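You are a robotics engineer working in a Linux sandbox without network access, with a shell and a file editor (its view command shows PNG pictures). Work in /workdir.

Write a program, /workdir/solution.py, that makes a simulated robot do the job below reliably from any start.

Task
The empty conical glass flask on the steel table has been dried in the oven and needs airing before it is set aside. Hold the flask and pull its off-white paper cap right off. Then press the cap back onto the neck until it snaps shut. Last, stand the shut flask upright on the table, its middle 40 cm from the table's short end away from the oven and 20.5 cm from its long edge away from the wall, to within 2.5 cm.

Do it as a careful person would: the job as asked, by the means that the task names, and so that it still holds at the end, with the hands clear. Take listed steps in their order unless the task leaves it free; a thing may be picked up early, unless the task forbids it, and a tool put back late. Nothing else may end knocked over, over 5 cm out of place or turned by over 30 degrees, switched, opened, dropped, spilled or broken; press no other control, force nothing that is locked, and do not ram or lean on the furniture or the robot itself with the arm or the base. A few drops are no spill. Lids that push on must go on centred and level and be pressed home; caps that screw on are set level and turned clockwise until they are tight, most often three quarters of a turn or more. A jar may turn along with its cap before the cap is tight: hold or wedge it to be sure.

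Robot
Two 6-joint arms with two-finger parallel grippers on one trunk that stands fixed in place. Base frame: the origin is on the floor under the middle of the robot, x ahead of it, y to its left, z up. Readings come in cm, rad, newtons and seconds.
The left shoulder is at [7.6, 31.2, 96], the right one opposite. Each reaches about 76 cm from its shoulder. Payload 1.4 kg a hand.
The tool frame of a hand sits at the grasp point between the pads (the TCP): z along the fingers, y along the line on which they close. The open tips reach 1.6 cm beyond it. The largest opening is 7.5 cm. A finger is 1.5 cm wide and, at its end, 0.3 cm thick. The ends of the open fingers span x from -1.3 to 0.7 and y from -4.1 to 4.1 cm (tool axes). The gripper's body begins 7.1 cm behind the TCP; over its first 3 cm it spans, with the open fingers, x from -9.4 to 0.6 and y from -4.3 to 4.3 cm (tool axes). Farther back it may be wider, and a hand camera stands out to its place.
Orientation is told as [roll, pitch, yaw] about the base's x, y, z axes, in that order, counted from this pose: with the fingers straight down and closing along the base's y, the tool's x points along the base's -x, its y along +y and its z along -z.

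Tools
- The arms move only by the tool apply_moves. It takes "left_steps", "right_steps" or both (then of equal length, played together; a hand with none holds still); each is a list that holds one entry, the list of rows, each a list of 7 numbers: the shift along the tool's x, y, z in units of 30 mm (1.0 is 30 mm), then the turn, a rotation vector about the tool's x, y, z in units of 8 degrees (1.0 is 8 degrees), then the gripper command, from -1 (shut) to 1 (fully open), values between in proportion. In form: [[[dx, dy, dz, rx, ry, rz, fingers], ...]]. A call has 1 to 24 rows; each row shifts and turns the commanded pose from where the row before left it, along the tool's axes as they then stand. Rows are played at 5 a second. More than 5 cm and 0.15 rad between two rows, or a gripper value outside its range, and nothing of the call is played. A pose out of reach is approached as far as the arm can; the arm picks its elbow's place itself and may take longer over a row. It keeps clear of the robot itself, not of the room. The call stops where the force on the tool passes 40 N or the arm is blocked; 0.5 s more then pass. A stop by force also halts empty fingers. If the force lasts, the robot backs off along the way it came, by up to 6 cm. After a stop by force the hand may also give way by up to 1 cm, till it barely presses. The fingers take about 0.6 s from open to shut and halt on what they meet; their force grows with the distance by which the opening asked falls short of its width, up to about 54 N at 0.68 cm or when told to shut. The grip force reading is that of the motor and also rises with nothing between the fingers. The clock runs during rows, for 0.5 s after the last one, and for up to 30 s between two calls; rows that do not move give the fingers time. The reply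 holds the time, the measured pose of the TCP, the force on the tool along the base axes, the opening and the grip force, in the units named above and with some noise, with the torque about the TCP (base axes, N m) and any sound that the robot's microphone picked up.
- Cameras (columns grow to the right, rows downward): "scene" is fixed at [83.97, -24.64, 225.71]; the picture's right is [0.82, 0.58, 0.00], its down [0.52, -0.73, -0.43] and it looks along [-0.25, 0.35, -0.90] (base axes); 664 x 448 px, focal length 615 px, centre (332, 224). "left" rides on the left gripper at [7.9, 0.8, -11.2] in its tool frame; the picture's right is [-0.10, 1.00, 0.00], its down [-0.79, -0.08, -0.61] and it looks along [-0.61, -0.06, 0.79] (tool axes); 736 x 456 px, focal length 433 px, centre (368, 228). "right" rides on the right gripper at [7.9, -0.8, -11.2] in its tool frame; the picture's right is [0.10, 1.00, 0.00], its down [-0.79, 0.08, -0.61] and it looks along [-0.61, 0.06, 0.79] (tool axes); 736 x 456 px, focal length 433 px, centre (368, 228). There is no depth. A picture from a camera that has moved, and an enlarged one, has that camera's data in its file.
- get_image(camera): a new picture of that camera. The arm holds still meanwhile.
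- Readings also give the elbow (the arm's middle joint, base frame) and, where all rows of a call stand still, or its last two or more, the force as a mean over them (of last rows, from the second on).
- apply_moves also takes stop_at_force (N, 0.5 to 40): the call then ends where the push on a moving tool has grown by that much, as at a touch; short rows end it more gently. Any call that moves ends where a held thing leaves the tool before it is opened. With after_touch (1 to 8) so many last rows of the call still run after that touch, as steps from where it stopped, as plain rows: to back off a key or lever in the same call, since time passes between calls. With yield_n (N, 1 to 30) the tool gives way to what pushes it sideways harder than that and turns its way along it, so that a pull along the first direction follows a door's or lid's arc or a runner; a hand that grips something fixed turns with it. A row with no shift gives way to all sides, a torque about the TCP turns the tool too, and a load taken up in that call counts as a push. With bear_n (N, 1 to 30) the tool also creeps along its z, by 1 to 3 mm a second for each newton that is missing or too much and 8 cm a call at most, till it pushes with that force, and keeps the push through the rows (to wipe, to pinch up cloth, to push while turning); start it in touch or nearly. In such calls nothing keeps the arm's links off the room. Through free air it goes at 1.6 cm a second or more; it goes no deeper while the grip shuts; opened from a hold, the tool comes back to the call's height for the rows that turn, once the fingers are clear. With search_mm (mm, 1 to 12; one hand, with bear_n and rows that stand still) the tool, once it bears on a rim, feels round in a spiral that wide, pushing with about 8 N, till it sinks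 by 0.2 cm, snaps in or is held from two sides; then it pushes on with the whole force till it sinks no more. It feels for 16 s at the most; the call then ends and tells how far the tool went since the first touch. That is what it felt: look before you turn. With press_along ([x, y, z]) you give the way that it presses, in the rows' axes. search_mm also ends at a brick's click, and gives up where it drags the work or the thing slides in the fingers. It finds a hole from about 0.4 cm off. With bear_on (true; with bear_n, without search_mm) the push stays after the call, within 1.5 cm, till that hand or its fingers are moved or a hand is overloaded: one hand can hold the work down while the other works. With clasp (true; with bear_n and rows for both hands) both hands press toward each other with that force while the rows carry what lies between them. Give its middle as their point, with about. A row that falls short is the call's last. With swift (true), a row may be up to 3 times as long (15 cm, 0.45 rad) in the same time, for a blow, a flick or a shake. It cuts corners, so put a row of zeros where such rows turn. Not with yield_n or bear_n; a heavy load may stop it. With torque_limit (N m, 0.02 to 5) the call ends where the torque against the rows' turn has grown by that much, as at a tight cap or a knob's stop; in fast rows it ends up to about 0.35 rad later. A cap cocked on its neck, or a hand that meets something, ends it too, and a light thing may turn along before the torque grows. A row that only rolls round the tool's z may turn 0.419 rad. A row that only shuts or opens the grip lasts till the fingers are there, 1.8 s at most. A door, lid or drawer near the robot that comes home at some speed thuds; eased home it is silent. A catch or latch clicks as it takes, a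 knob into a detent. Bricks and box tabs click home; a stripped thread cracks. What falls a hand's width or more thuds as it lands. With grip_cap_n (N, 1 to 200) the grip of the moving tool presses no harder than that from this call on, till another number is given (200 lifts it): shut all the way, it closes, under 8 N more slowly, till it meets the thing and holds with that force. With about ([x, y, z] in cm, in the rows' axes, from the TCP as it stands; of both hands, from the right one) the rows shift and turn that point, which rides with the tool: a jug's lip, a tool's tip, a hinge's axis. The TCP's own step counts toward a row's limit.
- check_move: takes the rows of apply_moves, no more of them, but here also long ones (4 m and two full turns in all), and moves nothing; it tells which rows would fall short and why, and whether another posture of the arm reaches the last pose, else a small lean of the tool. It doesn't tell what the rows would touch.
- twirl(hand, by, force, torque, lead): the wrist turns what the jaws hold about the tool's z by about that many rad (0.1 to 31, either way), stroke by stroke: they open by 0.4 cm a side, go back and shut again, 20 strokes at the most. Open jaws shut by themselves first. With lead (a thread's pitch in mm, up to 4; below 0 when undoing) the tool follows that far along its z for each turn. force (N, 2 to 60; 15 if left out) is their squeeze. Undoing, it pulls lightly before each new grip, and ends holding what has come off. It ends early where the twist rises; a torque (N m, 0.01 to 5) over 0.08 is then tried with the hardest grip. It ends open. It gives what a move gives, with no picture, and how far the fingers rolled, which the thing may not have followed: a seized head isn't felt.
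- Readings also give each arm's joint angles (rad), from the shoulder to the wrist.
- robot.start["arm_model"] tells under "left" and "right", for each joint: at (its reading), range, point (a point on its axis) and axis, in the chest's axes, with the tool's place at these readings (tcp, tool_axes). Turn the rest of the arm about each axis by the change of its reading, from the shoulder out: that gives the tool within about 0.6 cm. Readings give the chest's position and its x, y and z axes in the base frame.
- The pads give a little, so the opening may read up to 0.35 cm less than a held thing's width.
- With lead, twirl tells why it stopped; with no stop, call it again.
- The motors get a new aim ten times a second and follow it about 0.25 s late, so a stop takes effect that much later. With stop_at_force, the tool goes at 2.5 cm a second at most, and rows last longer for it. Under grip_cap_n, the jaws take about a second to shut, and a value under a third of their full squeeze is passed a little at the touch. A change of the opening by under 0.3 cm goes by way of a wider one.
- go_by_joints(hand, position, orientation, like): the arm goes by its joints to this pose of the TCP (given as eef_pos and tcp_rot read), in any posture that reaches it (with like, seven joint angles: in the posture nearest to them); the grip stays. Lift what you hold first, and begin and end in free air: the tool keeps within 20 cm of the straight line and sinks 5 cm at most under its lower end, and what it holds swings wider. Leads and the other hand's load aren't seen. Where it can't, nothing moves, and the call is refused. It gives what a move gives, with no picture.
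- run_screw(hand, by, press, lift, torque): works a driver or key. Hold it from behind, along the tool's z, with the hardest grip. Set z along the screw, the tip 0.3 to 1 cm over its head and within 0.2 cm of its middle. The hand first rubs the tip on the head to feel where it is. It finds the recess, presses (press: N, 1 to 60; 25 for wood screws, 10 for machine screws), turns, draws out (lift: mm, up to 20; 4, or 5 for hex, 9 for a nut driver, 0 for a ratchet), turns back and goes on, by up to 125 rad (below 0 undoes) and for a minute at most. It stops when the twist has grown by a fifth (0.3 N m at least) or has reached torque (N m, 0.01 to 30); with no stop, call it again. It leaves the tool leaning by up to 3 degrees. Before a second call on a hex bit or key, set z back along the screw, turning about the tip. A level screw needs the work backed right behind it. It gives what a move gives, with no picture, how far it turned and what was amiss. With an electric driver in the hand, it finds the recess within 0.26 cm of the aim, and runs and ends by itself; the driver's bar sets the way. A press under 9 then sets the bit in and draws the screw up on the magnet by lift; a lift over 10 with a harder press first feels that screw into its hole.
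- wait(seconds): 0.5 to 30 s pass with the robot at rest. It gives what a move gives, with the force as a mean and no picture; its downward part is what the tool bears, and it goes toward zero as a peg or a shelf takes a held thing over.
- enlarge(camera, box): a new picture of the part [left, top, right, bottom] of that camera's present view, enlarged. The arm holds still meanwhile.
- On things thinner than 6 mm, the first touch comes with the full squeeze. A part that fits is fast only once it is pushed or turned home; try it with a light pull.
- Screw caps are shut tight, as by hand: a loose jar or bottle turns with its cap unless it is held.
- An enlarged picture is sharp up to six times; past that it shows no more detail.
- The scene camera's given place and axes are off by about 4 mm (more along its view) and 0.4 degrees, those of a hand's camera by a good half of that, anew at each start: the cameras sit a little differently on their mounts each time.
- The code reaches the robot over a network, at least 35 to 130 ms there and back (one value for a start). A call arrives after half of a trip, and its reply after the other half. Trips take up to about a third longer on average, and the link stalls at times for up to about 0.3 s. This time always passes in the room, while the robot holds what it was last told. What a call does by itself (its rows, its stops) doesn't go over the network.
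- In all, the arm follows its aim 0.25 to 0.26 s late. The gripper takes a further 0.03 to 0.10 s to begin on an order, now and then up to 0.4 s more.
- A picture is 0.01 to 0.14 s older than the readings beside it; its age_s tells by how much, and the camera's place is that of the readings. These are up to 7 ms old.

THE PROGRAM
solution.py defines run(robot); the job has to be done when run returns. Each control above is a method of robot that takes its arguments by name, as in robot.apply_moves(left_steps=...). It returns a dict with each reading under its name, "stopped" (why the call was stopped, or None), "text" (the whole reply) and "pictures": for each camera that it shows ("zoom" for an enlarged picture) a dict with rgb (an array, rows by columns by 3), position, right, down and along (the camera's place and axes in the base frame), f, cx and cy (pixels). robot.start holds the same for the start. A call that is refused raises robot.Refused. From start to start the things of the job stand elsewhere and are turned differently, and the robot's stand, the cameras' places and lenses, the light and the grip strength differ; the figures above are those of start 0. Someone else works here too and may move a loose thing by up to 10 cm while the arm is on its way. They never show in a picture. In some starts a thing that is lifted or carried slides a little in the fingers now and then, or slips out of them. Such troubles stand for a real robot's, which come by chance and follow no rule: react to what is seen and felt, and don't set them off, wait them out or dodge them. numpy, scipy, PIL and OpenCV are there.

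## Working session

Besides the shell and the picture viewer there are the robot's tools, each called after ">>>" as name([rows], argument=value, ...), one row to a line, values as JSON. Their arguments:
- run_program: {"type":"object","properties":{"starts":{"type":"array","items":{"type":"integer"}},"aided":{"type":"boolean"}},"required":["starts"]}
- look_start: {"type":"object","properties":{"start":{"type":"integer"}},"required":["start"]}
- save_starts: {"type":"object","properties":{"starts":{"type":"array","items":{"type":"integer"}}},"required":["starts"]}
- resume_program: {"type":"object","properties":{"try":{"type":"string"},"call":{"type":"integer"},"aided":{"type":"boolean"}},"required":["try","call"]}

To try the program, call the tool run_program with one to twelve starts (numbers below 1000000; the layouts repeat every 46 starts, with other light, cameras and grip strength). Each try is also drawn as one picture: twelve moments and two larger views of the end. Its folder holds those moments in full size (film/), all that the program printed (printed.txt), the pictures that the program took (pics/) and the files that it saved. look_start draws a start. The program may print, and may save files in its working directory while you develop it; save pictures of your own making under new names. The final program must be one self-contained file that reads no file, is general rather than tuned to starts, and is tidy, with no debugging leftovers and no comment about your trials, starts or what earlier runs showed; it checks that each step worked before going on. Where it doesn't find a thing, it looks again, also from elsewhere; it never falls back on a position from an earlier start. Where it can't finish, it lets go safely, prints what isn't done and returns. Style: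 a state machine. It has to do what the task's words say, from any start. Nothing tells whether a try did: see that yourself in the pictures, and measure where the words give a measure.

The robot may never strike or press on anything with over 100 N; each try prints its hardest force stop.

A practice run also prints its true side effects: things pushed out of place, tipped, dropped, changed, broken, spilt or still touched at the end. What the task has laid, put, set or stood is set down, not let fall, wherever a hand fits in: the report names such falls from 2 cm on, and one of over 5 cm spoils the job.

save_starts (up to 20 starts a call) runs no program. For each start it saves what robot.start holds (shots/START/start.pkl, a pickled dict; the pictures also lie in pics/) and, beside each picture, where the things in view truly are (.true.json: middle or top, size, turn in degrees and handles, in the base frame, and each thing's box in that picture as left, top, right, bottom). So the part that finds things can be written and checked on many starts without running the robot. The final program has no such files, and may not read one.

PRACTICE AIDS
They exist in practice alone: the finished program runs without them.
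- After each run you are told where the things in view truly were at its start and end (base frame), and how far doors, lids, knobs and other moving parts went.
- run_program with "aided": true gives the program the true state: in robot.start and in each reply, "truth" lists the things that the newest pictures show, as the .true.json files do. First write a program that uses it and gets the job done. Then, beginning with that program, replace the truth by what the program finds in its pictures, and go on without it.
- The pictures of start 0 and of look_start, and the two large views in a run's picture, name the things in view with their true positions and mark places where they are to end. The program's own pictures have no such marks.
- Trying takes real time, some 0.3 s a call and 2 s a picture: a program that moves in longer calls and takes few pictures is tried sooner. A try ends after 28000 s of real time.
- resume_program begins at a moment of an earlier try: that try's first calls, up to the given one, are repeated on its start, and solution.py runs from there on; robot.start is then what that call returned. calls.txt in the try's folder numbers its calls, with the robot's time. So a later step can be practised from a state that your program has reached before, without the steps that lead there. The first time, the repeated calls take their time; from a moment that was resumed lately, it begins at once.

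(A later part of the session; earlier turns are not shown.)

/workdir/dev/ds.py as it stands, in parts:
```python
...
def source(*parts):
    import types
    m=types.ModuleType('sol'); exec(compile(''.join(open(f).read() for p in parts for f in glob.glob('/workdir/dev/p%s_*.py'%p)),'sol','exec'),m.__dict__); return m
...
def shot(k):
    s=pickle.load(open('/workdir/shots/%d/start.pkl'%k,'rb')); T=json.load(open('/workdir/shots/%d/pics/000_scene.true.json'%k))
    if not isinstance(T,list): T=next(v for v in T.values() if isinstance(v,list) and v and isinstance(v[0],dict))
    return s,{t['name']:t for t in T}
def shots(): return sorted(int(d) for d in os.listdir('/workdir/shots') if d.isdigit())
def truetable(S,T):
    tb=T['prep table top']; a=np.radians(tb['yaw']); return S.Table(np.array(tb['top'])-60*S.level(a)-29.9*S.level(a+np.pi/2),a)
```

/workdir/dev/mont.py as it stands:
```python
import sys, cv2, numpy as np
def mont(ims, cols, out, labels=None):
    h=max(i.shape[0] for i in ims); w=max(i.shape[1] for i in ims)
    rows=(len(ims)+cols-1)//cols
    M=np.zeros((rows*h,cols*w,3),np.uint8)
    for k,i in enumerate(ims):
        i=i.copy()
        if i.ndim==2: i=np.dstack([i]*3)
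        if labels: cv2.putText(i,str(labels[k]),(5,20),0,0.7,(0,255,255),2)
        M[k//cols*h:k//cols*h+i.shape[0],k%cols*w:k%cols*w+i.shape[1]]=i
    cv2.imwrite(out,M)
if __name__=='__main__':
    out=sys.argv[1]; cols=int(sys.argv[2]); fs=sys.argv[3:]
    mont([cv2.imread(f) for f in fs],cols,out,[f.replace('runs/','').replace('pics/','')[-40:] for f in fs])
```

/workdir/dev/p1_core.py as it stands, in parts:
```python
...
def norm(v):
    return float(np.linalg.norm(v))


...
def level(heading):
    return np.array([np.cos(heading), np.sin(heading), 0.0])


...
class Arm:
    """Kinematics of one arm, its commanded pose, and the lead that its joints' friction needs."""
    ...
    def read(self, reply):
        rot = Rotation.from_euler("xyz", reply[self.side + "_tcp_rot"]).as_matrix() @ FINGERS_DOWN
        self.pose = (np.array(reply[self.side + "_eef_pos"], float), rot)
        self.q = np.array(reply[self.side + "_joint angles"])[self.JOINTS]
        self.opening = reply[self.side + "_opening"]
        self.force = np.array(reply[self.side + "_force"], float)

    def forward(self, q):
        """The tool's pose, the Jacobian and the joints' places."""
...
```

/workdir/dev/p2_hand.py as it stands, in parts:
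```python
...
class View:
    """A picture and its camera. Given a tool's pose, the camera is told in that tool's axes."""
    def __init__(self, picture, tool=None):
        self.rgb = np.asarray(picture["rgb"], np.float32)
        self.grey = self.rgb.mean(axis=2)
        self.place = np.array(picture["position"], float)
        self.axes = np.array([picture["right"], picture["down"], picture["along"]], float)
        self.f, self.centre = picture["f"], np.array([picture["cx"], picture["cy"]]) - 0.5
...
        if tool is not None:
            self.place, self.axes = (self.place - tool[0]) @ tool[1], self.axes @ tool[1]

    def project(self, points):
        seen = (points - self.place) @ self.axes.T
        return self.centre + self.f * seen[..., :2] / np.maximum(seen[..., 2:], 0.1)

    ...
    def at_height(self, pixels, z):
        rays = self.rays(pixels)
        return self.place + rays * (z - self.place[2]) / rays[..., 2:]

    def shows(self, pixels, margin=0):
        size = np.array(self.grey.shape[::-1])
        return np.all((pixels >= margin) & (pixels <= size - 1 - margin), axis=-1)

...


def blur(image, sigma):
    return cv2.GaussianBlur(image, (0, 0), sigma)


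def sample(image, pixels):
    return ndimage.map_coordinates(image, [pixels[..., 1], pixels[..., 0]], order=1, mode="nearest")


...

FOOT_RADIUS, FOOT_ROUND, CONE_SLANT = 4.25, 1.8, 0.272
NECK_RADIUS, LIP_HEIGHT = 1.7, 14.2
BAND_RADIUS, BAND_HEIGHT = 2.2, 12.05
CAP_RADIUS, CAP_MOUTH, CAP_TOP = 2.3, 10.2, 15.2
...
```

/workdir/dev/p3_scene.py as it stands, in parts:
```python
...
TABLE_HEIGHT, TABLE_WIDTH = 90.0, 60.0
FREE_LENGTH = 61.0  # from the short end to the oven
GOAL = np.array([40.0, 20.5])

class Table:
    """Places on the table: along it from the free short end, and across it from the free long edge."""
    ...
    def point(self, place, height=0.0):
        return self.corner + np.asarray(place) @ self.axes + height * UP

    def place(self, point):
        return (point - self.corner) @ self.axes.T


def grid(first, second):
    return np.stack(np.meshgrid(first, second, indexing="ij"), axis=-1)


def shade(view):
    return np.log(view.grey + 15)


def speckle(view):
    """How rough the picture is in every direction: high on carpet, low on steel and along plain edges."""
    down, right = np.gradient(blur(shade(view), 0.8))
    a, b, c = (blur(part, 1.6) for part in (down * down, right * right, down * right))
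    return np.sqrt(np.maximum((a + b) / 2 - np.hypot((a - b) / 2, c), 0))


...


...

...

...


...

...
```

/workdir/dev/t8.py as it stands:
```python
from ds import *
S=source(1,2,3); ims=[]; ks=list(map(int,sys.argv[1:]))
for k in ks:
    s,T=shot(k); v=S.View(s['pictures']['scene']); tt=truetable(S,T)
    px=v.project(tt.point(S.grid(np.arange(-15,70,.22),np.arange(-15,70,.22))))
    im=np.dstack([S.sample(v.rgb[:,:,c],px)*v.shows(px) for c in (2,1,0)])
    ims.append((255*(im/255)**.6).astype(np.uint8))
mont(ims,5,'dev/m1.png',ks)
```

View /workdir/dev/m1.png

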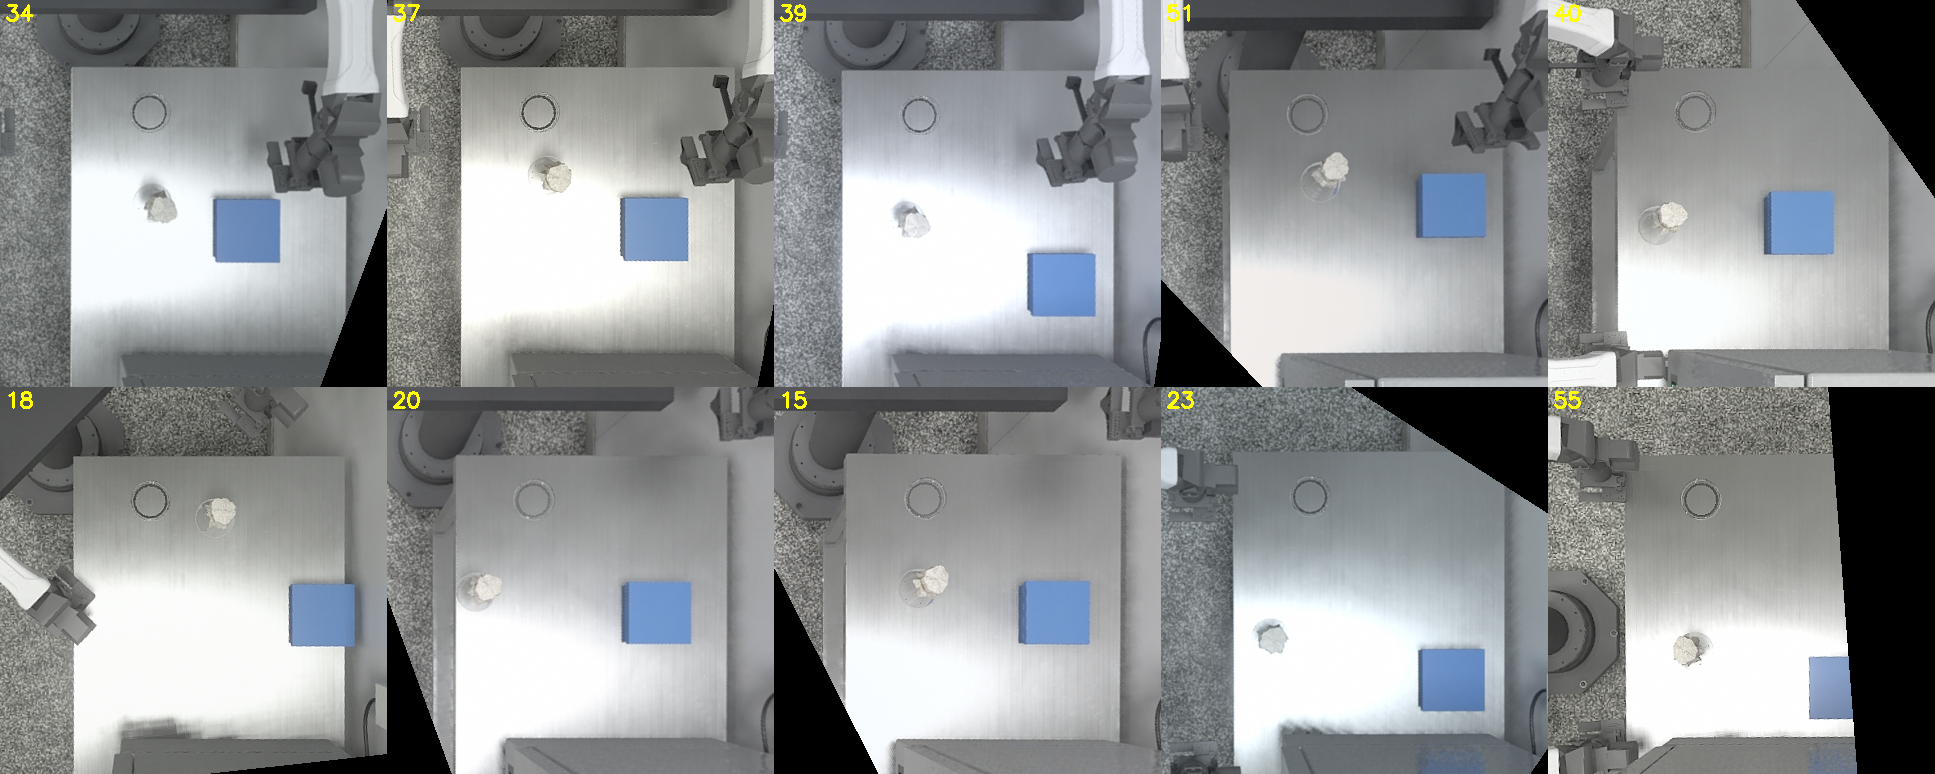

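```bash
cd /workdir; python3 - <<'E'
s=open('dev/p3_scene.py').read()
s=s[:s.index('def rough_table')]+'''def hide_arms(view, arms):
    """Mark the parts of the picture that the arms and hands cover."""
    for arm in arms:
        (tcp, rot), _, joints = arm.forward(arm.q)
        hand = tcp + np.array([[-4.0, 0, -16], [-4, 0, -8], [-1, 0, -2], [7, 0, -11]]) @ rot.T
        links = [(a, b, 5.5) for a, b in zip(joints, joints[1:])]
        for a, b, radius in links + [(hand[0], hand[1], 9.0), (hand[1], hand[2], 6.0), (hand[0], hand[3], 3.5)]:
            width = int(2 * radius * view.f / norm((a + b) / 2 - view.place))
            ends = np.rint(view.project(np.array([a, b]))).astype(int).tolist()
            cv2.line(view.hidden, tuple(ends[0]), tuple(ends[1]), 1.0, width)


def main_heading(view):
    """The heading, up to a quarter turn, along which most edges run in the table's plane."""
    steps = np.arange(-50.0, 50.0, 0.25)
    places = grid(steps, steps)
    pixels = view.project(Table((60.0, 0.0), 0.0).point(places))
    slope = np.stack(np.gradient(blur(sample(shade(view), pixels), 1.0)), axis=-1)
    size = np.linalg.norm(slope, axis=-1)
    keep = view.clear(pixels) & (size > 0.015) & (np.linalg.norm(places, axis=-1) < 50)
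    places, slope = places[keep], slope[keep] / (size[keep, None] + 0.03)

    def sharpness(heading):
        ways = level(heading)[:2], level(heading + np.pi / 2)[:2]
        sums = (np.bincount((places @ way * 16 + 900).astype(int), slope @ way) for way in ways)
        return sum((ndimage.gaussian_filter1d(part, 4) ** 2).sum() for part in sums)

    coarse = max(np.radians(np.arange(0, 90, 1.0)), key=sharpness)
    return max(coarse + np.radians(np.arange(-1, 1, 0.1)), key=sharpness)


def window_mean(layer, weight, spans, prior):
    """For each cell, the weighted mean of a layer over a window given by offsets along both axes."""
    (u0, u1), (v0, v1) = spans
    pad, (rows, columns) = int(np.abs(spans).max()), layer.shape
    sums = (np.pad(cv2.integral(1.0 * part), pad, mode="edge") for part in (layer * weight, weight))
    corners = ((1, u1, v1), (-1, u0, v1), (-1, u1, v0), (1, u0, v0))
    part, whole = (sum(sign * s[pad + u:, pad + v:][:rows, :columns] for sign, u, v in corners) for s in sums)
    unseen = 0.15 * (u1 - u0) * (v1 - v0)
    return (part + prior * unseen) / (whole + unseen)


def find_table(view):
    """The table, from its free corner: two edges with calm steel inside them and carpet outside."""
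    rough = speckle(view)
    rough = np.clip(rough / np.percentile(rough, 88) * 4 - 1, 0, 1)
    along, across = np.arange(-70.0, 70.0, 0.25), np.arange(-65.0, 80.0, 0.25)
    best, table = 0.0, None
    for heading in main_heading(view) + np.pi / 2 * np.arange(-2, 2):
        frame = Table((55.0, 0.0), heading)
        pixels = view.project(frame.point(grid(along, across)))
        plan, carpet, seen = blur(sample(shade(view), pixels), 0.7), sample(rough, pixels), view.clear(pixels)

        def border(axis, inward):
            slope = ndimage.uniform_filter1d(np.abs(np.gradient(plan, axis=axis)), 7, axis=1 - axis)
            inside = np.roll(ndimage.maximum_filter1d(slope, 27, axis=axis), -16 * inward, axis=axis)
            return np.clip(slope / (inside + 0.004) - 1, 0, 1.5) / 1.5

        end = window_mean(border(0, 1), seen, ((0, 1), (0, 220)), 0.0)
        edge = window_mean(border(1, 1), seen, ((0, 240), (0, 1)), 0.0)
        far = ndimage.maximum_filter1d(window_mean(border(1, -1), seen, ((0, 240), (240, 241)), 0.1), 7, axis=1)
        floor = window_mean(carpet, seen, ((-20, 220), (-60, 0)), 0.0)
        steel = 1 - window_mean(carpet, seen, ((4, 230), (4, 230)), 0.3)
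        score = np.sqrt(np.maximum(end * edge, 0)) * (1 + far) * (0.3 + floor) * steel ** 4
        u, v = np.unravel_index(np.argmax(score), score.shape)
        if score[u, v] > best:
            best, table = score[u, v], Table(frame.point([along[u], across[v]]), heading)
        view.debug.append((score[u, v], end[u, v], edge[u, v], far[u, v], floor[u, v], steel[u, v]))  #DBG
    return table if best > 0.08 else None
'''
open('dev/p3_scene.py','w').write(s)
s=open('dev/p2_hand.py').read()
s=s.replace('''        if tool is not None:
''','''        self.hidden = np.zeros_like(self.grey)
        self.debug = []  #DBG
        if tool is not None:
''').replace('''(pixels <= size - 1 - margin), axis=-1)
''','''(pixels <= size - 1 - margin), axis=-1)

    def clear(self, pixels):
        return self.shows(pixels, 3) & (sample(self.hidden, pixels) < 0.5)
''').replace("4.25, 1.3, 0.30","4.25, 1.8, 0.272").replace("= 2.0, 12.3","= 2.2, 12.05")
open('dev/p2_hand.py','w').write(s)
E
cat > dev/t7.py <<'E'
from ds import *
import time
S=source(1,2,3); ims=[]; E=[]
for k in shots():
    s,T=shot(k); v=S.View(s['pictures']['scene']); S.hide_arms(v,[S.Arm(s,h) for h in S.SIDES]); t=time.time(); tb=S.find_table(v); d=sorted(v.debug)[::-1]
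    if tb is None: print(k,'NONE',np.array(d[0])); continue
    if 'prep table top' not in T: print(k,'no truth',tb.corner,np.degrees(tb.heading)); continue
    tt=truetable(S,T); e=np.nan*np.ones(2)
    if 'petri dish' in T and 'box' in T['petri dish']:
        b=np.array(T['petri dish']['box']); e=tb.place(v.at_height((b[:2]+b[2:])/2-.5,90.7))-tt.place(np.array(T['petri dish']['centre'])); E.append(e)
    print(k,tt.place(tb.corner),e,'%.1f %.1fs'%(np.degrees(tb.heading-tt.heading),time.time()-t),np.array(d[0]),'%.2f'%d[1][0])
print(np.mean(E,0),np.std(E,0),np.abs(E).max(0))
E
python3 dev/t7.py
```

```text
0 [-0.45  0.57] [ 0.08 -0.24] 0.4 0.7s [0.73 0.59 0.85 0.84 0.45 0.93] 0.42
1 [-0.68  0.23] [ 0.11 -0.52] 0.6 0.8s [0.7  0.59 0.86 0.84 0.57 0.89] 0.40
2 [0.02 0.63] [-0.08 -0.44] 0.2 0.9s [0.73 0.74 0.81 0.48 0.52 0.94] 0.46
3 [0.61 1.08] [-0.18 -0.33] 0.4 0.9s [1.12 0.7  0.86 0.63 0.85 0.94] 0.33
4 [0.16 0.88] [-0.   -0.48] -0.3 0.9s [1.2  0.82 0.86 0.59 0.84 0.94] 0.34
5 [-1.    0.25] [-0.09 -0.34] -0.0 0.8s [1.21 0.74 0.83 0.75 0.84 0.94] 0.34
6 [0.78 0.71] [-0.09 -0.51] 0.1 0.8s [0.95 0.64 0.72 0.58 0.85 0.94] 0.32
7 [-0.94  0.77] [-0.16 -0.77] 0.5 0.9s [0.76 0.73 0.68 0.76 0.49 0.94] 0.68
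8 [-0.25  0.75] [-0.16 -0.56] -0.0 0.9s [1.12 0.79 0.86 0.58 0.81 0.94] 0.34
9 [0.23 0.62] [-0.33 -0.43] -0.2 0.9s [0.97 0.51 0.84 0.76 0.78 0.94] 0.48
10 [ 0.78 60.68] [33.11 -7.56] -90.3 0.9s [1.04 0.82 0.77 0.66 0.71 0.94] 0.87
11 [-1.09  0.89] [-0.13 -0.59] -0.3 0.9s [1.33 0.79 0.85 0.83 0.84 0.94] 0.39
12 [-0.94  0.16] [-0.09 -0.22] 0.2 0.9s [1.07 0.68 0.83 0.62 0.85 0.94] 0.32
13 [-0.29  0.82] [-0.08 -0.51] -0.2 1.0s [1.29 0.71 0.81 0.88 0.85 0.94] 0.45
14 [0.71 0.4 ] [-0.21 -0.49] 0.1 0.9s [0.75 0.69 0.83 0.69 0.43 0.94] 0.45
15 [-0.25  1.  ] [-0.12 -0.57] -0.0 0.9s [0.69 0.63 0.86 0.87 0.5  0.89] 0.47
16 [-1.48  0.87] [ 0.04 -0.29] 0.2 0.9s [0.99 0.48 0.83 0.83 0.79 0.94] 0.48
17 [-0.54  0.13] [-0.17 -0.48] -0.3 0.9s [1.36 0.77 0.8  0.87 0.86 0.94] 0.49
18 [0.12 1.22] [-0.07 -0.8 ] -0.1 0.9s [0.88 0.77 0.81 0.75 0.52 0.94] 0.52
19 [0.01 0.21] [-0.24 -0.48] 0.1 0.9s [0.94 0.62 0.87 0.7  0.66 0.94] 0.38
20 [ 0.01 -0.04] [-0.14 -0.46] 0.1 0.7s [0.76 0.57 0.84 0.88 0.55 0.91] 0.44
21 [ 0.5 -0.5] [-0.2  -0.52] -0.0 1.0s [1.17 0.79 0.84 0.62 0.84 0.94] 0.34
22 [-0.06  1.88] [-0.11 -0.46] -0.3 0.9s [1.2  0.64 0.83 0.84 0.87 0.94] 0.39
23 [-0.74  0.61] [-0.19 -0.43] 0.2 0.9s [1.11 0.69 0.79 0.75 0.79 0.94] 0.67
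24 [-0. -0.] [ 0.08 -0.04] 0.0 0.9s [0.99 0.69 0.83 0.68 0.71 0.94] 0.41
25 [0.26 0.46] [-0.04 -0.57] 0.1 1.0s [0.92 0.64 0.77 0.79 0.68 0.93] 0.60
26 [0.27 0.41] [-0.06 -0.2 ] 0.2 1.0s [0.99 0.7  0.85 0.48 0.87 0.93] 0.30
27 [-1.02  0.59] [ 0.07 -0.53] -0.2 0.9s [1.18 0.75 0.69 0.77 0.86 0.95] 0.42
28 [1.81 0.46] [-0.42 -0.46] 0.5 0.9s [1.16 0.65 0.79 0.88 0.8  0.94] 0.54
29 [0.   1.11] [-0.05 -0.79] 0.2 1.0s [1.06 0.61 0.85 0.71 0.79 0.94] 0.58
30 [ 0.66 -0.37] [-0.07 -0.37] -0.3 1.0s [1.02 0.69 0.86 0.56 0.85 0.93] 0.26
31 [-0.42  1.02] [-0.13 -0.61] -0.6 0.9s [1.07 0.65 0.82 0.69 0.85 0.93] 0.36
32 [0.24 0.21] [-0.04 -0.53] -0.3 1.0s [0.41 0.51 0.77 0.1  0.55 0.92] 0.22
33 [0.04 0.41] [-0.16 -0.56] 0.2 0.9s [1.2  0.66 0.81 0.83 0.86 0.94] 0.39
34 [-0.31  0.63] [-0.03 -0.4 ] -0.3 0.9s [1.21 0.76 0.87 0.76 0.84 0.93] 0.33
35 [-0.5   0.75] [-0.01 -0.51] -0.0 0.9s [0.84 0.58 0.85 0.71 0.66 0.93] 0.40
36 [1.01 0.71] [-0.21 -0.54] 0.1 0.9s [1.08 0.69 0.81 0.88 0.67 0.94] 0.54
37 [-0.28  1.04] [-0.08 -0.26] -0.1 0.9s [1.2  0.81 0.87 0.79 0.81 0.92] 0.29
38 [0.5 0.5] [-0.23 -0.38] 0.0 1.0s [1.09 0.54 0.85 0.8  0.81 0.95] 0.64
39 [ 0.5  -0.25] [-0.12 -0.44] -0.0 1.0s [1.13 0.72 0.87 0.71 0.81 0.93] 0.34
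40 [ 0.04 -0.18] [-0.17 -0.28] 0.3 0.9s [0.67 0.31 0.83 0.85 0.59 0.95] 0.42
41 [-1.75  0.18] [ 0.05 -0.24] 0.1 0.8s [0.51 0.74 0.74 0.1  0.54 0.93] 0.23
42 [0.39 0.21] [-0.02 -0.78] -0.5 0.9s [1.04 0.65 0.77 0.68 0.86 0.93] 0.28
43 [-0.69  0.37] [-0.   -0.47] 0.3 1.0s [1.18 0.67 0.8  0.83 0.86 0.93] 0.41
44 [0.28 0.71] [ 0.1  -0.52] 0.1 1.0s [0.92 0.67 0.84 0.43 0.85 0.93] 0.29
45 [ 0.31 -0.66] [-0.1  -0.44] 0.3 0.9s [0.73 0.64 0.82 0.82 0.41 0.94] 0.48
46 [ 0.78 -0.08] [-0.22 -0.48] 0.2 1.0s [0.94 0.59 0.87 0.88 0.64 0.93] 0.41
47 [-0.46 -0.38] [ 0.06 -0.5 ] 0.3 1.0s [1.23 0.74 0.84 0.73 0.87 0.94] 0.41
48 [-0.25  1.75] [ 0.03 -0.53] 0.0 0.9s [0.53 0.71 0.83 0.1  0.52 0.94] 0.23
49 [-0.62  0.18] [-0.15 -0.51] -0.4 0.9s [1.07 0.69 0.82 0.62 0.84 0.94] 0.49
50 [0.03 0.21] [-0.24 -0.71] 0.1 0.9s [1.14 0.75 0.86 0.61 0.84 0.94] 0.35
51 [ 0.34 -0.13] [-0.08 -0.31] 0.3 1.0s [1.12 0.77 0.86 0.82 0.67 0.94] 0.40
52 [0.72 0.29] [-0.29 -0.36] -0.1 0.9s [1.05 0.65 0.73 0.73 0.85 0.94] 0.32
53 [-0.52  0.84] [-0.17 -0.34] -0.2 1.0s [1.12 0.76 0.84 0.69 0.76 0.94] 0.46
54 no truth [ 29.84 -17.13  90.  ] 0.2999999999999998
55 [62.31 -0.81] [-62.4    2.33] 0.4 0.9s [0.47 0.71 0.76 0.1  0.47 0.94] 0.27
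56 [0.75 0.5 ] [-0.18 -0.64] 0.0 0.8s [0.91 0.59 0.81 0.72 0.67 0.94] 0.48
57 [0.16 0.13] [-0.15 -0.47] -0.3 0.8s [1.12 0.72 0.81 0.7  0.84 0.93] 0.33
58 [ 0.25 -0.75] [ 0.02 -0.54] -0.0 0.9s [1.26 0.78 0.85 0.82 0.8  0.94] 0.39
59 [0.06 0.15] [-0.14 -0.6 ] 0.3 0.7s [1.23 0.69 0.86 0.88 0.82 0.93] 0.42
[-0.59 -0.54] [9.18 1.  ] [62.4   7.56]
```

```bash
cd /workdir; python3 - <<'E'
s=open('dev/p3_scene.py').read()
s=s.replace('''        floor = window_mean(carpet, seen, ((-20, 220), (-60, 0)), 0.0)
''','''        floor = np.sqrt((0.05 + window_mean(carpet, seen, ((0, 220), (-60, 0)), 0.0))
                        * (0.05 + window_mean(carpet, seen, ((-60, 0), (0, 220)), 0.0)))
        streaks = [np.abs(np.diff(ndimage.uniform_filter1d(plan, 15, axis=axis), 2, axis=1 - axis, prepend=0, append=0))
                   for axis in (0, 1)]
        grain = window_mean((streaks[0] - streaks[1]) / (sum(streaks) + 5e-4), seen, ((4, 230), (4, 230)), 0.0)
''').replace("* (1 + far) * (0.3 + floor) * steel ** 4\n","""* (1 + far) * floor * steel ** 4 * np.exp(2 * grain)
        score *= np.linalg.norm(grid(along, across) + GOAL, axis=-1) < 40
""").replace("steel[u, v]))","steel[u, v], grain[u, v]))").replace("[along[u], across[v]]","[along[u] - 0.15, across[v] - 0.15]").replace("two edges with calm steel inside them and carpet outside","two edges with carpet outside and steel, brushed lengthwise, inside")
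open('dev/p3_scene.py','w').write(s)
E
python3 dev/t7.py > /tmp/o.txt; tail -1 /tmp/o.txt; awk 'NR%4==0' /tmp/o.txt; grep -E '^(10|55|32|41|48|7|40) ' /tmp/o.txt
```

```text
[ 0.03 -0.4 ] [0.12 0.16] [0.27 0.66]
3 [0.46 1.18] [-0.03 -0.43] 0.4 0.9s [0.87 0.7  0.85 0.63 0.54 0.94 0.25] 0.14
7 [-1.09  0.62] [-0.01 -0.62] 0.5 0.7s [1.05 0.73 0.68 0.76 0.69 0.94 0.23] 0.09
11 [-1.24  0.74] [ 0.02 -0.44] -0.3 0.8s [0.91 0.79 0.85 0.83 0.52 0.94 0.2 ] 0.13
15 [-0.4   0.85] [ 0.03 -0.42] -0.0 0.7s [0.7  0.63 0.86 0.87 0.47 0.89 0.27] 0.42
19 [-0.14  0.06] [-0.09 -0.33] 0.1 0.7s [0.76 0.62 0.87 0.7  0.49 0.94 0.24] 0.16
23 [-0.89  0.46] [-0.04 -0.28] 0.2 0.7s [1.34 0.69 0.79 0.75 0.83 0.94 0.23] 0.10
27 [-1.17  0.44] [ 0.22 -0.38] -0.2 0.8s [0.96 0.75 0.69 0.77 0.59 0.95 0.24] 0.10
31 [-0.58  0.87] [ 0.02 -0.46] -0.6 0.9s [0.82 0.65 0.82 0.69 0.55 0.93 0.24] 0.10
35 [-0.65  0.6 ] [ 0.14 -0.36] -0.0 0.9s [0.72 0.58 0.85 0.71 0.52 0.93 0.23] 0.21
39 [ 0.35 -0.15] [ 0.03 -0.54] -0.0 0.7s [0.74 0.72 0.87 0.71 0.51 0.93 0.17] 0.10
43 [-0.84  0.21] [ 0.15 -0.32] 0.3 0.7s [0.83 0.67 0.8  0.83 0.55 0.93 0.19] 0.17
47 [-0.61 -0.28] [ 0.21 -0.6 ] 0.3 1.0s [0.85 0.74 0.83 0.73 0.57 0.94 0.17] 0.12
51 [ 0.44 -0.28] [-0.18 -0.16] 0.3 0.9s [0.77 0.76 0.86 0.82 0.41 0.94 0.24] 0.17
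55 [-0.36  1.6 ] [ 0.25 -0.52] 0.4 0.7s [0.65 0.6  0.82 0.1  0.7  0.93 0.24] 0.12
59 [-0.08 -0.01] [ 0.01 -0.45] 0.3 0.7s [1.13 0.69 0.86 0.88 0.64 0.93 0.24] 0.12
7 [-1.09  0.62] [-0.01 -0.62] 0.5 0.7s [1.05 0.73 0.68 0.76 0.69 0.94 0.23] 0.09
10 [0.31 0.53] [ 0.09 -0.46] -0.3 0.7s [1.3  0.76 0.75 0.82 0.71 0.94 0.26] 0.13
32 [0.09 0.31] [ 0.11 -0.63] -0.3 1.0s [0.41 0.52 0.75 0.1  0.66 0.92 0.13] 0.06
40 [-0.11 -0.33] [-0.02 -0.13] 0.3 0.7s [0.77 0.31 0.83 0.85 0.58 0.95 0.29] 0.21
41 [-1.9   0.28] [ 0.2  -0.34] 0.1 0.8s [0.66 0.74 0.72 0.1  0.71 0.93 0.21] 0.10
48 [-0.4  1.6] [ 0.18 -0.38] 0.0 0.9s [0.75 0.71 0.83 0.1  0.7  0.94 0.25] 0.08
55 [-0.36  1.6 ] [ 0.25 -0.52] 0.4 0.7s [0.65 0.6  0.82 0.1  0.7  0.93 0.24] 0.12
```

>>> save_starts(starts=[99,102,106,110,115,116,121,124,127,130,132,133,137,140,147,148,154,163,166,174])

```text
shots/99: start.pkl, pics/000_scene.true.json, pics/000_right.true.json, pics/000_left.true.json
shots/102: start.pkl, pics/000_scene.true.json, pics/000_right.true.json, pics/000_left.true.json
shots/106: start.pkl, pics/000_scene.true.json, pics/000_right.true.json, pics/000_left.true.json
shots/110: start.pkl, pics/000_scene.true.json, pics/000_right.true.json, pics/000_left.true.json
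shots/115: start.pkl, pics/000_scene.true.json, pics/000_right.true.json, pics/000_left.true.json
shots/116: start.pkl, pics/000_scene.true.json, pics/000_right.true.json, pics/000_left.true.json
shots/121: start.pkl, pics/000_scene.true.json, pics/000_right.true.json, pics/000_left.true.json
shots/124: start.pkl, pics/000_scene.true.json, pics/000_right.true.json, pics/000_left.true.json
shots/127: start.pkl, pics/000_scene.true.json, pics/000_right.true.json, pics/000_left.true.json
shots/130: start.pkl, pics/000_scene.true.json, pics/000_right.true.json, pics/000_left.true.json
shots/132: start.pkl, pics/000_scene.true.json, pics/000_right.true.json, pics/000_left.true.json
shots/133: start.pkl, pics/000_scene.true.json, pics/000_right.true.json, pics/000_left.true.json
shots/137: start.pkl, pics/000_scene.true.json, pics/000_right.true.json, pics/000_left.true.json
shots/140: start.pkl, pics/000_scene.true.json, pics/000_right.true.json, pics/000_left.true.json
shots/147: start.pkl, pics/000_scene.true.json, pics/000_right.true.json, pics/000_left.true.json
shots/148: start.pkl, pics/000_scene.true.json, pics/000_right.true.json, pics/000_left.true.json
shots/154: start.pkl, pics/000_scene.true.json, pics/000_right.true.json, pics/000_left.true.json
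shots/163: start.pkl, pics/000_scene.true.json, pics/000_right.true.json, pics/000_left.true.json
shots/166: start.pkl, pics/000_scene.true.json, pics/000_right.true.json, pics/000_left.true.json
shots/174: start.pkl, pics/000_scene.true.json, pics/000_right.true.json, pics/000_left.true.json
```

```bash
cd /workdir; cat >> dev/p3_scene.py <<'E'


class Plan:
    """The free part of the table as seen from straight above, in a plane at some height over it."""

    CELL = 0.2

    def __init__(self, view, table, height):
        self.places = grid(np.arange(-5, FREE_LENGTH + 5, self.CELL), np.arange(-5, TABLE_WIDTH + 8, self.CELL))
        pixels = view.project(table.point(self.places, height))
        self.rgb = np.stack([sample(view.rgb[..., k], pixels) for k in range(3)], axis=-1)
        self.shade, self.seen = sample(shade(view), pixels), view.clear(pixels)
        self.inside = self.seen & np.all((self.places > 1) & (self.places < [FREE_LENGTH, TABLE_WIDTH - 1]), axis=-1)

    def disc_mean(self, layer, radius):
        size = 2 * int(radius / self.CELL) + 1
        disc = cv2.getStructuringElement(cv2.MORPH_ELLIPSE, (size, size)).astype(np.float32)
        return cv2.filter2D(layer.astype(np.float32), -1, disc / disc.sum())

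    def ringed(self, radii, contrast):
        """For each cell: how fully an edge at one of these radii runs round it (0 to 1)."""
        slope = np.gradient(blur(self.shade, 0.8))
        total = 0.0
        for angle in np.arange(20) * np.pi / 10:
            way = level(angle)[:2]
            edge = np.minimum(np.abs(slope[0] * way[0] + slope[1] * way[1]) / contrast, 1) * self.seen
            total += np.max([np.roll(edge, np.rint(-r * way / self.CELL).astype(int), (0, 1)) for r in radii], axis=0)
        return total / 20

    def peak(self, score):
        """The middle of the highest hill of a score, and its height."""
        score = score * self.inside
        top = np.unravel_index(np.argmax(score), score.shape)
        weight = np.maximum(score - 0.6 * score[top], 0) * (np.linalg.norm(self.places - self.places[top], axis=-1) < 2)
        return np.tensordot(weight, self.places) / max(weight.sum(), 1e-9), score[top]


def find_cap(view, table, height=CAP_TOP - 0.4):
    """The table's point under the cap: a pale, even disc, warmer than the steel, with an edge all round."""
    plan = Plan(view, table, height)
    grey = plan.rgb.mean(axis=2)
    warmth = np.log((plan.rgb[..., 0] + 5) / (plan.rgb[..., 2] + 5))
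    warmth = plan.disc_mean(warmth - np.median(warmth[plan.inside & (grey < 200)]), 1.9)
    spread = np.sqrt(np.maximum(plan.disc_mean(plan.shade ** 2, 1.8) - plan.disc_mean(plan.shade, 1.8) ** 2, 0))
    pale = np.clip((plan.disc_mean(grey, 1.8) - 65) / 40, 0, 1)
    ringed = plan.ringed(np.arange(2.0, 3.05, 0.2), 0.03)
    score = ringed ** 4 * pale * np.clip(warmth / 0.08 + 0.2, 0, 1.2) / (1 + (spread / 0.12) ** 4)
    place, strength = plan.peak(score)
    far = np.linalg.norm(plan.places - place, axis=-1) > 5; k = np.unravel_index(np.argmax(score * plan.inside), score.shape)  #DBG
    view.debug = [strength, (score * plan.inside * far).max(), ringed[k], pale[k], warmth[k], spread[k]]  #DBG
    return table.point(place) if strength > 0.2 else None


def find_obstacles(view, table, flask):
    """Blocks that the hands must keep off: their lower and upper bounds on the table, and their heights."""
    blocks = [((FREE_LENGTH + 0.5, 4.0), (125.0, TABLE_WIDTH), 80.0), ((-100.0, TABLE_WIDTH + 1), (200.0, 200.0), 200.0)]
    plan = Plan(view, table, BOX_HEIGHT)
    blueness = np.log((plan.rgb[..., 2] + 5) / (plan.rgb[..., 0] + 5))
    blue = (blueness - np.median(blueness[plan.inside]) > 0.45) & (plan.places[..., 0] < FREE_LENGTH)
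    labels, _ = ndimage.label(ndimage.binary_opening(blue, iterations=2))
    for part in ndimage.find_objects(labels):
        if blue[part].sum() * plan.CELL ** 2 > 15:
            blocks.append((plan.places[part][0, 0], plan.places[part][-1, -1], BOX_HEIGHT))
    plan = Plan(view, table, DISH_HEIGHT / 2)
    apart = np.linalg.norm(plan.places - table.place(flask), axis=-1) > 7
    calm = plan.disc_mean(np.hypot(*np.gradient(blur(plan.shade, 0.8))), 2.4) < 0.02
    place, strength = plan.peak(plan.ringed((3.3, 3.5, 3.7), 0.03) * apart * calm)
    view.debug = [place, strength]  #DBG
    if strength > 0.6:
        blocks.append((place - DISH_RADIUS, place + DISH_RADIUS, DISH_HEIGHT))
    return blocks
E
sed -i 's/^GOAL = np.array(\[40.0, 20.5\])/BOX_HEIGHT, DISH_HEIGHT, DISH_RADIUS = 5.0, 1.5, 4.5\nGOAL = np.array([40.0, 20.5])/' dev/p3_scene.py
cat > dev/t9.py <<'E'
from ds import *
import time
S=source(1,2,3); E=[]
for k in (list(map(int,sys.argv[1:])) or shots()):
    s,T=shot(k); v=S.View(s['pictures']['scene']); S.hide_arms(v,[S.Arm(s,h) for h in S.SIDES]); tb=S.find_table(v); d=sorted(v.debug)[::-1]
    t=time.time(); c=S.find_cap(v,tb); dc=np.array(v.debug)
    if c is None: print(k,'NONE',dc); continue
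    B=S.find_obstacles(v,tb,c)
    if 'prep table top' not in T: continue
    tt=truetable(S,T); e=tb.place(c)-tt.place(np.array(T['conical flask']['centre'])); E.append(e)
    print(k,'%.2f/%.2f'%(d[0][0],d[1][0]),e,dc,v.debug[0].round(1),round(v.debug[1],2),[np.r_[b[0],b[1]].round().astype(int).tolist() for b in B if b[2]==5],'%.1f'%(time.time()-t))
print(np.mean(E,0),np.std(E,0),np.abs(E).max(0))
E
python3 dev/t9.py | sed 's/  */ /g'
```

```text
0 0.68/0.24 [ 0.13 -0.54] [1.02 0.47 1. 1. 0.07 0.06] [10.2 17. ] 1.0 [[29, 30, 42, 44]] 0.2
1 0.63/0.33 [ 0.22 -0.6 ] [1.13 0.34 1. 1. 0.08 0.05] [10.3 16.8] 1.0 [[38, 39, 51, 53]] 0.3
2 1.05/0.10 [ 0.14 -0.39] [1.01 0.04 1. 1. 0.07 0.07] [10.2 17.2] 1.0 [[38, 41, 57, 68]] 0.2
3 0.87/0.14 [-0.01 -0.63] [1.07 0.22 1. 1. 0.08 0.07] [10.2 17. ] 1.0 [[25, 40, 38, 53]] 0.2
4 0.80/0.13 [ 0.11 -0.69] [1.08 0.08 1. 1. 0.08 0.07] [10.3 16.8] 1.0 [[28, 46, 42, 60]] 0.2
5 0.80/0.11 [ 0.35 -0.47] [1.17 0.07 1. 1. 0.08 0.05] [10.3 17.1] 1.0 [[24, 40, 38, 54]] 0.2
6 0.62/0.15 [ 0.02 -0.48] [1.02 0.21 1. 1. 0.07 0.06] [10.2 17.1] 1.0 [[28, 37, 41, 50]] 0.2
7 1.05/0.09 [ 0.19 -0.73] [1.1 0.21 1. 1. 0.08 0.06] [10.1 16.8] 1.0 [[24, 40, 37, 53]] 0.2
8 0.76/0.13 [-0.07 -0.58] [1.08 0.21 1. 1. 0.09 0.07] [10.2 16.9] 1.0 [[28, 47, 42, 61]] 0.2
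9 1.24/0.15 [-0.03 -0.27] [1.01 0.1 0.97 1. 0.08 0.05] [10. 17.2] 1.0 [[45, 39, 58, 54]] 0.2
10 1.30/0.13 [ 0.19 -0.4 ] [1.11 0.15 1. 1. 0.07 0.04] [10.4 17.2] 1.0 [[44, 41, 57, 54]] 0.2
11 0.91/0.13 [ 0.26 -0.47] [1.16 0.1 1. 1. 0.09 0.05] [10.3 17. ] 1.0 [[29, 30, 42, 43]] 0.2
12 0.75/0.10 [ 0.41 -0.02] [1.12 0.11 1. 1. 0.08 0.06] [10.2 17.4] 1.0 [[33, 41, 46, 54]] 0.2
13 1.08/0.11 [ 0.13 -0.34] [1.09 0.09 1. 1. 0.09 0.07] [10.2 17.1] 1.0 [[28, 25, 41, 39]] 0.2
14 0.99/0.12 [ 0.07 -0.67] [1.1 0.3 1. 1. 0.08 0.06] [10.1 17.1] 1.0 [[28, 47, 42, 61]] 0.2
15 0.70/0.42 [ 0.24 -0.49] [1.03 0.28 1. 1. 0.07 0.07] [10.2 17. ] 1.0 [[29, 36, 42, 51]] 0.2
16 1.23/0.17 [ 0.59 -0.63] [0.98 0.23 0.98 1. 0.08 0.07] [10.5 17. ] 1.0 [[39, 39, 52, 54]] 0.3
17 1.04/0.14 [ 0.19 -0.43] [1.01 0.09 0.99 1. 0.07 0.05] [10.1 17.2] 1.0 [[28, 31, 41, 44]] 0.2
18 0.97/0.09 [ 0.03 -0.76] [1.06 0.26 1. 1. 0.08 0.07] [10.1 16.9] 1.0 [[28, 46, 41, 60]] 0.2
19 0.76/0.16 [-0.03 -0.36] [1.18 0.28 1. 1. 0.09 0.04] [10. 17.] 1.0 [[28, 44, 42, 58]] 0.2
20 0.69/0.28 [ 0.14 -0.2 ] [1.15 0.28 1. 1. 0.09 0.06] [10.1 17. ] 1.0 [[29, 35, 42, 49]] 0.2
21 0.82/0.14 [-0.06 -0.42] [1.09 0.05 1. 1. 0.08 0.06] [10.1 17.1] 1.0 [[41, 40, 54, 53]] 0.2
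22 0.83/0.13 [ 0.11 -0.5 ] [1.08 0.08 1. 1. 0.09 0.07] [10.3 17.3] 1.0 [[34, 41, 47, 54]] 0.2
23 1.34/0.10 [ 0.12 -0.23] [1.18 0.17 1. 1. 0.08 0.04] [10.2 17.1] 1.0 [[43, 40, 56, 53]] 0.2
24 1.10/0.12 [ 0.49 -0.05] [1.1 0.31 1. 1. 0.08 0.06] [10.3 17.5] 1.0 [[41, 39, 54, 54]] 0.2
25 1.06/0.11 [ 0.28 -0.36] [1.15 0.2 1. 1. 0.08 0.05] [10.2 17.2] 1.0 [[29, 26, 41, 39]] 0.2
26 0.68/0.08 [ 0.25 -0.23] [1.02 0.31 1. 1. 0.07 0.07] [10. 17.6] 1.0 [[41, 41, 55, 54]] 0.2
27 0.96/0.10 [ 0.26 -0.48] [1.16 0.14 1. 1. 0.08 0.05] [10.3 17.2] 1.0 [[29, 28, 42, 41]] 0.2
28 1.34/0.17 [-0.42 -0.37] [1.13 0.13 1. 1. 0.08 0.06] [10. 17.1] 1.0 [[24, 40, 38, 53]] 0.2
29 1.33/0.11 [ 0.01 -0.77] [1.11 0.06 1. 1. 0.08 0.06] [10.3 16.9] 1.0 [[47, 40, 60, 53]] 0.2
30 0.73/0.08 [ 0.15 -0.17] [1.01 0.16 1. 1. 0.08 0.07] [10.2 17.4] 1.0 [[25, 41, 37, 54]] 0.2
31 0.82/0.10 [ 0.08 -0.46] [1.13 0.09 1. 1. 0.08 0.06] [10.2 17.2] 1.0 [[38, 41, 51, 54]] 0.2
32 0.41/0.06 [ 0.15 -0.55] [1.18 0.17 1. 1. 0.08 0.04] [10.2 16.9] 1.0 [[31, 40, 56, 68]] 0.2
33 0.94/0.10 [ 0.15 -0.42] [1.02 0.09 0.98 1. 0.07 0.05] [10.3 17.2] 1.0 [[34, 41, 47, 54]] 0.2
34 0.87/0.08 [ 0.3 -0.19] [1.16 0.32 1. 1. 0.08 0.05] [10.1 17.2] 1.0 [[29, 30, 42, 44]] 0.2
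35 0.72/0.21 [ 0.28 -0.38] [1.18 0.47 1. 1. 0.08 0.04] [10.2 17.1] 1.0 [[28, 46, 42, 61]] 0.2
36 1.11/0.15 [-0.22 -0.35] [1.1 0.43 1. 1. 0.09 0.07] [10.1 17. ] 1.0 [[28, 41, 41, 56]] 0.2
37 0.78/0.08 [ 0.24 -0.33] [1.06 0.34 1. 1. 0.08 0.07] [10.1 17. ] 1.0 [[28, 34, 42, 48]] 0.2
38 1.39/0.09 [-0.23 -0.54] [1.04 0.2 1. 1. 0.07 0.05] [10.2 17. ] 1.0 [[47, 39, 60, 53]] 0.2
39 0.74/0.10 [-0.16 -0.46] [1.16 0.3 1. 1. 0.08 0.05] [10. 16.9] 1.0 [[40, 39, 53, 53]] 0.2
40 0.77/0.21 [-0.13 -0.09] [1.15 0.43 1. 1. 0.09 0.05] [10.2 17.3] 1.0 [[28, 31, 42, 45]] 0.2
41 0.66/0.10 [ 0.5 -0.42] [1.19 0.06 1. 1. 0.08 0.04] [10.4 17.3] 1.0 [[37, 42, 50, 68]] 0.3
42 0.80/0.09 [-0.27 -0.41] [1.07 0.39 1. 1. 0.07 0.05] [10.2 17. ] 1.0 [[35, 41, 48, 54]] 0.2
43 0.83/0.17 [ 0.42 -0.53] [1.12 0.1 1. 1. 0.09 0.06] [10.2 17.3] 1.0 [[29, 31, 41, 44]] 0.2
44 0.67/0.12 [ 0.29 -0.5 ] [0.99 0.04 1. 1. 0.07 0.06] [10.4 17.2] 1.0 [[38, 41, 51, 54]] 0.2
45 0.98/0.15 [ 0.03 -0.47] [1.14 0.35 1. 1. 0.09 0.06] [10.2 17.1] 1.0 [[24, 40, 37, 54]] 0.2
46 0.82/0.17 [-0.28 -0.79] [0.99 0.24 0.97 1. 0.09 0.07] [ 9.9 16.8] 1.0 [[28, 30, 41, 44]] 0.2
47 0.85/0.12 [ 0.37 -0.46] [1.13 0.29 1. 1. 0.08 0.06] [10.2 16.9] 1.0 [[38, 40, 51, 53]] 0.2
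48 0.75/0.08 [ 0.29 -0.67] [0.94 0.04 1. 1. 0.07 0.07] [10.4 17.1] 1.0 [[39, 40, 55, 68]] 0.2
49 0.85/0.17 [ 0.22 -0.24] [1.09 0.32 1. 1. 0.08 0.06] [10.3 17.2] 1.0 [[25, 40, 38, 54]] 0.2
50 0.85/0.15 [ 0.03 -0.63] [1.08 0.1 1. 1. 0.08 0.07] [10.1 17. ] 1.0 [[28, 46, 42, 60]] 0.2
51 0.77/0.17 [-0.05 -0.22] [1.16 0.28 1. 1. 0.09 0.05] [10.1 17.1] 1.0 [[24, 39, 38, 54]] 0.2
52 0.77/0.10 [-0.12 -0.32] [1.14 0.19 1. 1. 0.08 0.06] [10.1 17.3] 1.0 [[28, 37, 41, 50]] 0.2
53 1.12/0.10 [ 0.15 -0.39] [1.13 0.26 1. 1. 0.08 0.06] [10.2 17.1] 1.0 [[24, 39, 37, 54]] 0.2
55 0.65/0.12 [ 0.25 -0.8 ] [0.79 0.17 1. 1. 0.06 0.08] [10.4 17. ] 1.0 [[44, 40, 58, 68]] 0.2
56 1.11/0.11 [-0.04 -0.5 ] [1.17 0.11 1. 1. 0.08 0.05] [10.2 17. ] 1.0 [[44, 40, 57, 53]] 0.2
57 0.79/0.12 [ 0.04 -0.4 ] [1.14 0.1 1. 1. 0.08 0.06] [10.2 17.2] 1.0 [[29, 30, 41, 43]] 0.2
58 0.87/0.14 [-0.07 -0.49] [1.09 0.36 1. 1. 0.08 0.07] [10.1 16.9] 1.0 [[32, 40, 45, 54]] 0.2
59 1.13/0.12 [ 0.15 -0.42] [1.07 0.22 1. 1. 0.08 0.07] [10.1 17. ] 1.0 [[28, 25, 42, 39]] 0.2
99 1.00/0.09 [ 0.05 -0.19] [0.94 0.12 1. 1. 0.07 0.07] [10.3 17.5] 1.0 [[24, 41, 38, 54]] 0.2
102 1.13/0.14 [ 0.06 -0.39] [1.13 0.13 1. 1. 0.08 0.04] [10.2 17. ] 1.0 [[44, 40, 57, 53]] 0.2
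106 1.09/0.11 [ 0.49 -0.17] [0.9 0.09 1. 1. 0.06 0.07] [10.3 17.4] 1.0 [[29, 48, 42, 62]] 0.2
110 0.89/0.19 [ 0.06 -0.59] [1.02 0.34 1. 1. 0.07 0.06] [10.3 16.9] 1.0 [[28, 46, 42, 61]] 0.2
115 0.94/0.10 [-0.19 -0.51] [1.16 0.22 1. 1. 0.08 0.05] [10. 17.] 1.0 [[43, 39, 56, 53]] 0.2
116 1.16/0.08 [ 0.02 -0.52] [1.01 0.23 0.99 1. 0.09 0.07] [10. 17.1] 1.0 [[40, 40, 54, 54]] 0.2
121 1.39/0.16 [-0.02 -0.61] [1.07 0.08 1. 1. 0.08 0.06] [10.2 16.9] 1.0 [[47, 40, 60, 53]] 0.2
124 1.33/0.09 [ 0.15 -0.6 ] [0.96 0.05 1. 1. 0.07 0.07] [10.3 17.1] 1.0 [[43, 41, 61, 68]] 0.2
127 0.92/0.10 [ 0.01 -0.32] [1.17 0.27 1. 1. 0.09 0.05] [10.1 17. ] 1.0 [[28, 46, 42, 61]] 0.2
130 1.39/0.09 [ 0.15 -0.39] [1.13 0.22 1. 1. 0.08 0.05] [10. 17.3] 1.0 [[47, 41, 61, 58]] 0.2
132 1.11/0.12 [ 0.07 -0.36] [1.09 0.3 1. 1. 0.08 0.06] [10.1 17. ] 1.0 [[28, 31, 42, 45]] 0.2
133 1.13/0.09 [ 0.18 -0.4 ] [1.02 0.2 1. 1. 0.07 0.05] [10.2 17.1] 1.0 [[36, 40, 52, 68]] 0.3
137 0.96/0.18 [ 0.03 -0.53] [0.54 0.47 1. 1. 0.03 0.06] [10.5 16.8] 1.0 [[24, 39, 37, 54]] 0.2
140 1.13/0.19 [ 0.19 -0.33] [1.15 0.3 1. 1. 0.09 0.05] [10.3 17.1] 1.0 [[38, 39, 52, 54]] 0.2
147 0.80/0.11 [ 0.12 -0.1 ] [1.07 0.06 1. 1. 0.08 0.06] [10.4 17.1] 1.0 [[45, 40, 58, 54]] 0.2
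148 0.73/0.09 [ 0.23 -0.59] [1. 0.05 1. 1. 0.07 0.05] [10.3 17.1] 1.0 [[44, 41, 58, 68]] 0.2
154 1.05/0.12 [ 0.36 -0.56] [1.14 0.05 1. 1. 0.08 0.04] [10.4 17.1] 1.0 [[39, 41, 51, 54]] 0.2
163 1.35/0.15 [ 0.18 -0.51] [1.14 0.12 1. 1. 0.08 0.06] [10.2 17. ] 1.0 [[29, 26, 41, 39]] 0.2
166 1.08/0.12 [ 0.21 -0.47] [0.97 0.22 1. 1. 0.07 0.06] [10.5 17.2] 1.0 [[25, 41, 38, 54]] 0.2
174 1.09/0.09 [ 0.19 -0.55] [1.13 0.17 1. 1. 0.08 0.06] [10.3 17.2] 1.0 [[29, 43, 42, 57]] 0.2
[ 0.12 -0.44] [0.19 0.17] [0.59 0.8 ]
```

```bash
cd /workdir; python3 - <<'E'
s=open('dev/p3_scene.py').read()
s=s.replace("warmth[k], spread[k]]  #DBG","warmth[k], spread[k]]; k = np.unravel_index(np.argmax(score * plan.inside * far), score.shape); view.debug += [*plan.places[k], ringed[k], pale[k], warmth[k], spread[k]]  #DBG")
open('dev/p3_scene.py','w').write(s)
E
python3 dev/t9.py 0 1 35 36 40 42 58 137 55 106 45| sed 's/  */ /g' | cut -c1-140; python3 dev/t8.py 137 0 42 55
```

```text
0 0.68/0.24 [ 0.13 -0.54] [ 1.02 0.47 1. 1. 0.07 0.06 27.6 12.2 0.96 1. 0.03 0.07] [10.2 17. ] 1.0 [[29, 30, 42, 44]] 0.4
1 0.63/0.33 [ 0.22 -0.6 ] [ 1.13 0.34 1. 1. 0.08 0.05 28.2 21. 0.93 1. 0.03 0.08] [10.3 16.8] 1.0 [[38, 39, 51, 53]] 0.3
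35 0.72/0.21 [ 0.28 -0.38] [ 1.18 0.47 1. 1. 0.08 0.04 16.2 22. 0.96 0.89 0.04 0.06] [10.2 17.1] 1.0 [[28, 46, 42, 61]] 0.3
36 1.11/0.15 [-0.22 -0.35] [ 1.1 0.43 1. 1. 0.09 0.07 25.2 6.2 0.98 0.94 0.04 0.1 ] [10.1 17. ] 1.0 [[28, 41, 41, 56]] 0.3
40 0.77/0.21 [-0.13 -0.09] [ 1.15 0.43 1. 1. 0.09 0.05 36.4 4. 1. 1. 0.04 0.11] [10.2 17.3] 1.0 [[28, 31, 42, 45]] 0.3
42 0.80/0.09 [-0.27 -0.41] [ 1.07 0.39 1. 1. 0.07 0.05 39.2 32.8 0.98 1. 0.03 0.09] [10.2 17. ] 1.0 [[35, 41, 48, 54]] 0.3
58 0.87/0.14 [-0.07 -0.49] [ 1.09 0.36 1. 1. 0.08 0.07 26.2 21. 0.97 0.95 0.04 0.1 ] [10.1 16.9] 1.0 [[32, 40, 45, 54]] 0.3
137 0.96/0.18 [ 0.03 -0.53] [ 0.54 0.47 1. 1. 0.03 0.06 31. 20.4 0.99 1. 0.03 0.08] [10.5 16.8] 1.0 [[24, 39, 37, 54]] 0.4
55 0.65/0.12 [ 0.25 -0.8 ] [ 0.79 0.17 1. 1. 0.06 0.08 13.8 18.8 1. 0.48 0.01 0.02] [10.4 17. ] 1.0 [[44, 40, 58, 68]] 0.4
106 1.09/0.11 [ 0.49 -0.17] [ 0.9 0.09 1. 1. 0.06 0.07 23.8 38.8 0.83 0.68 0.02 0.11] [10.3 17.4] 1.0 [[29, 48, 42, 62]] 0.3
45 0.98/0.15 [ 0.03 -0.47] [ 1.14 0.35 1. 1. 0.09 0.06 30.6 22.6 0.97 1. 0.04 0.11] [10.2 17.1] 1.0 [[24, 40, 37, 54]] 0.4
[ 0.07 -0.44] [0.22 0.19] [0.49 0.8 ]
```

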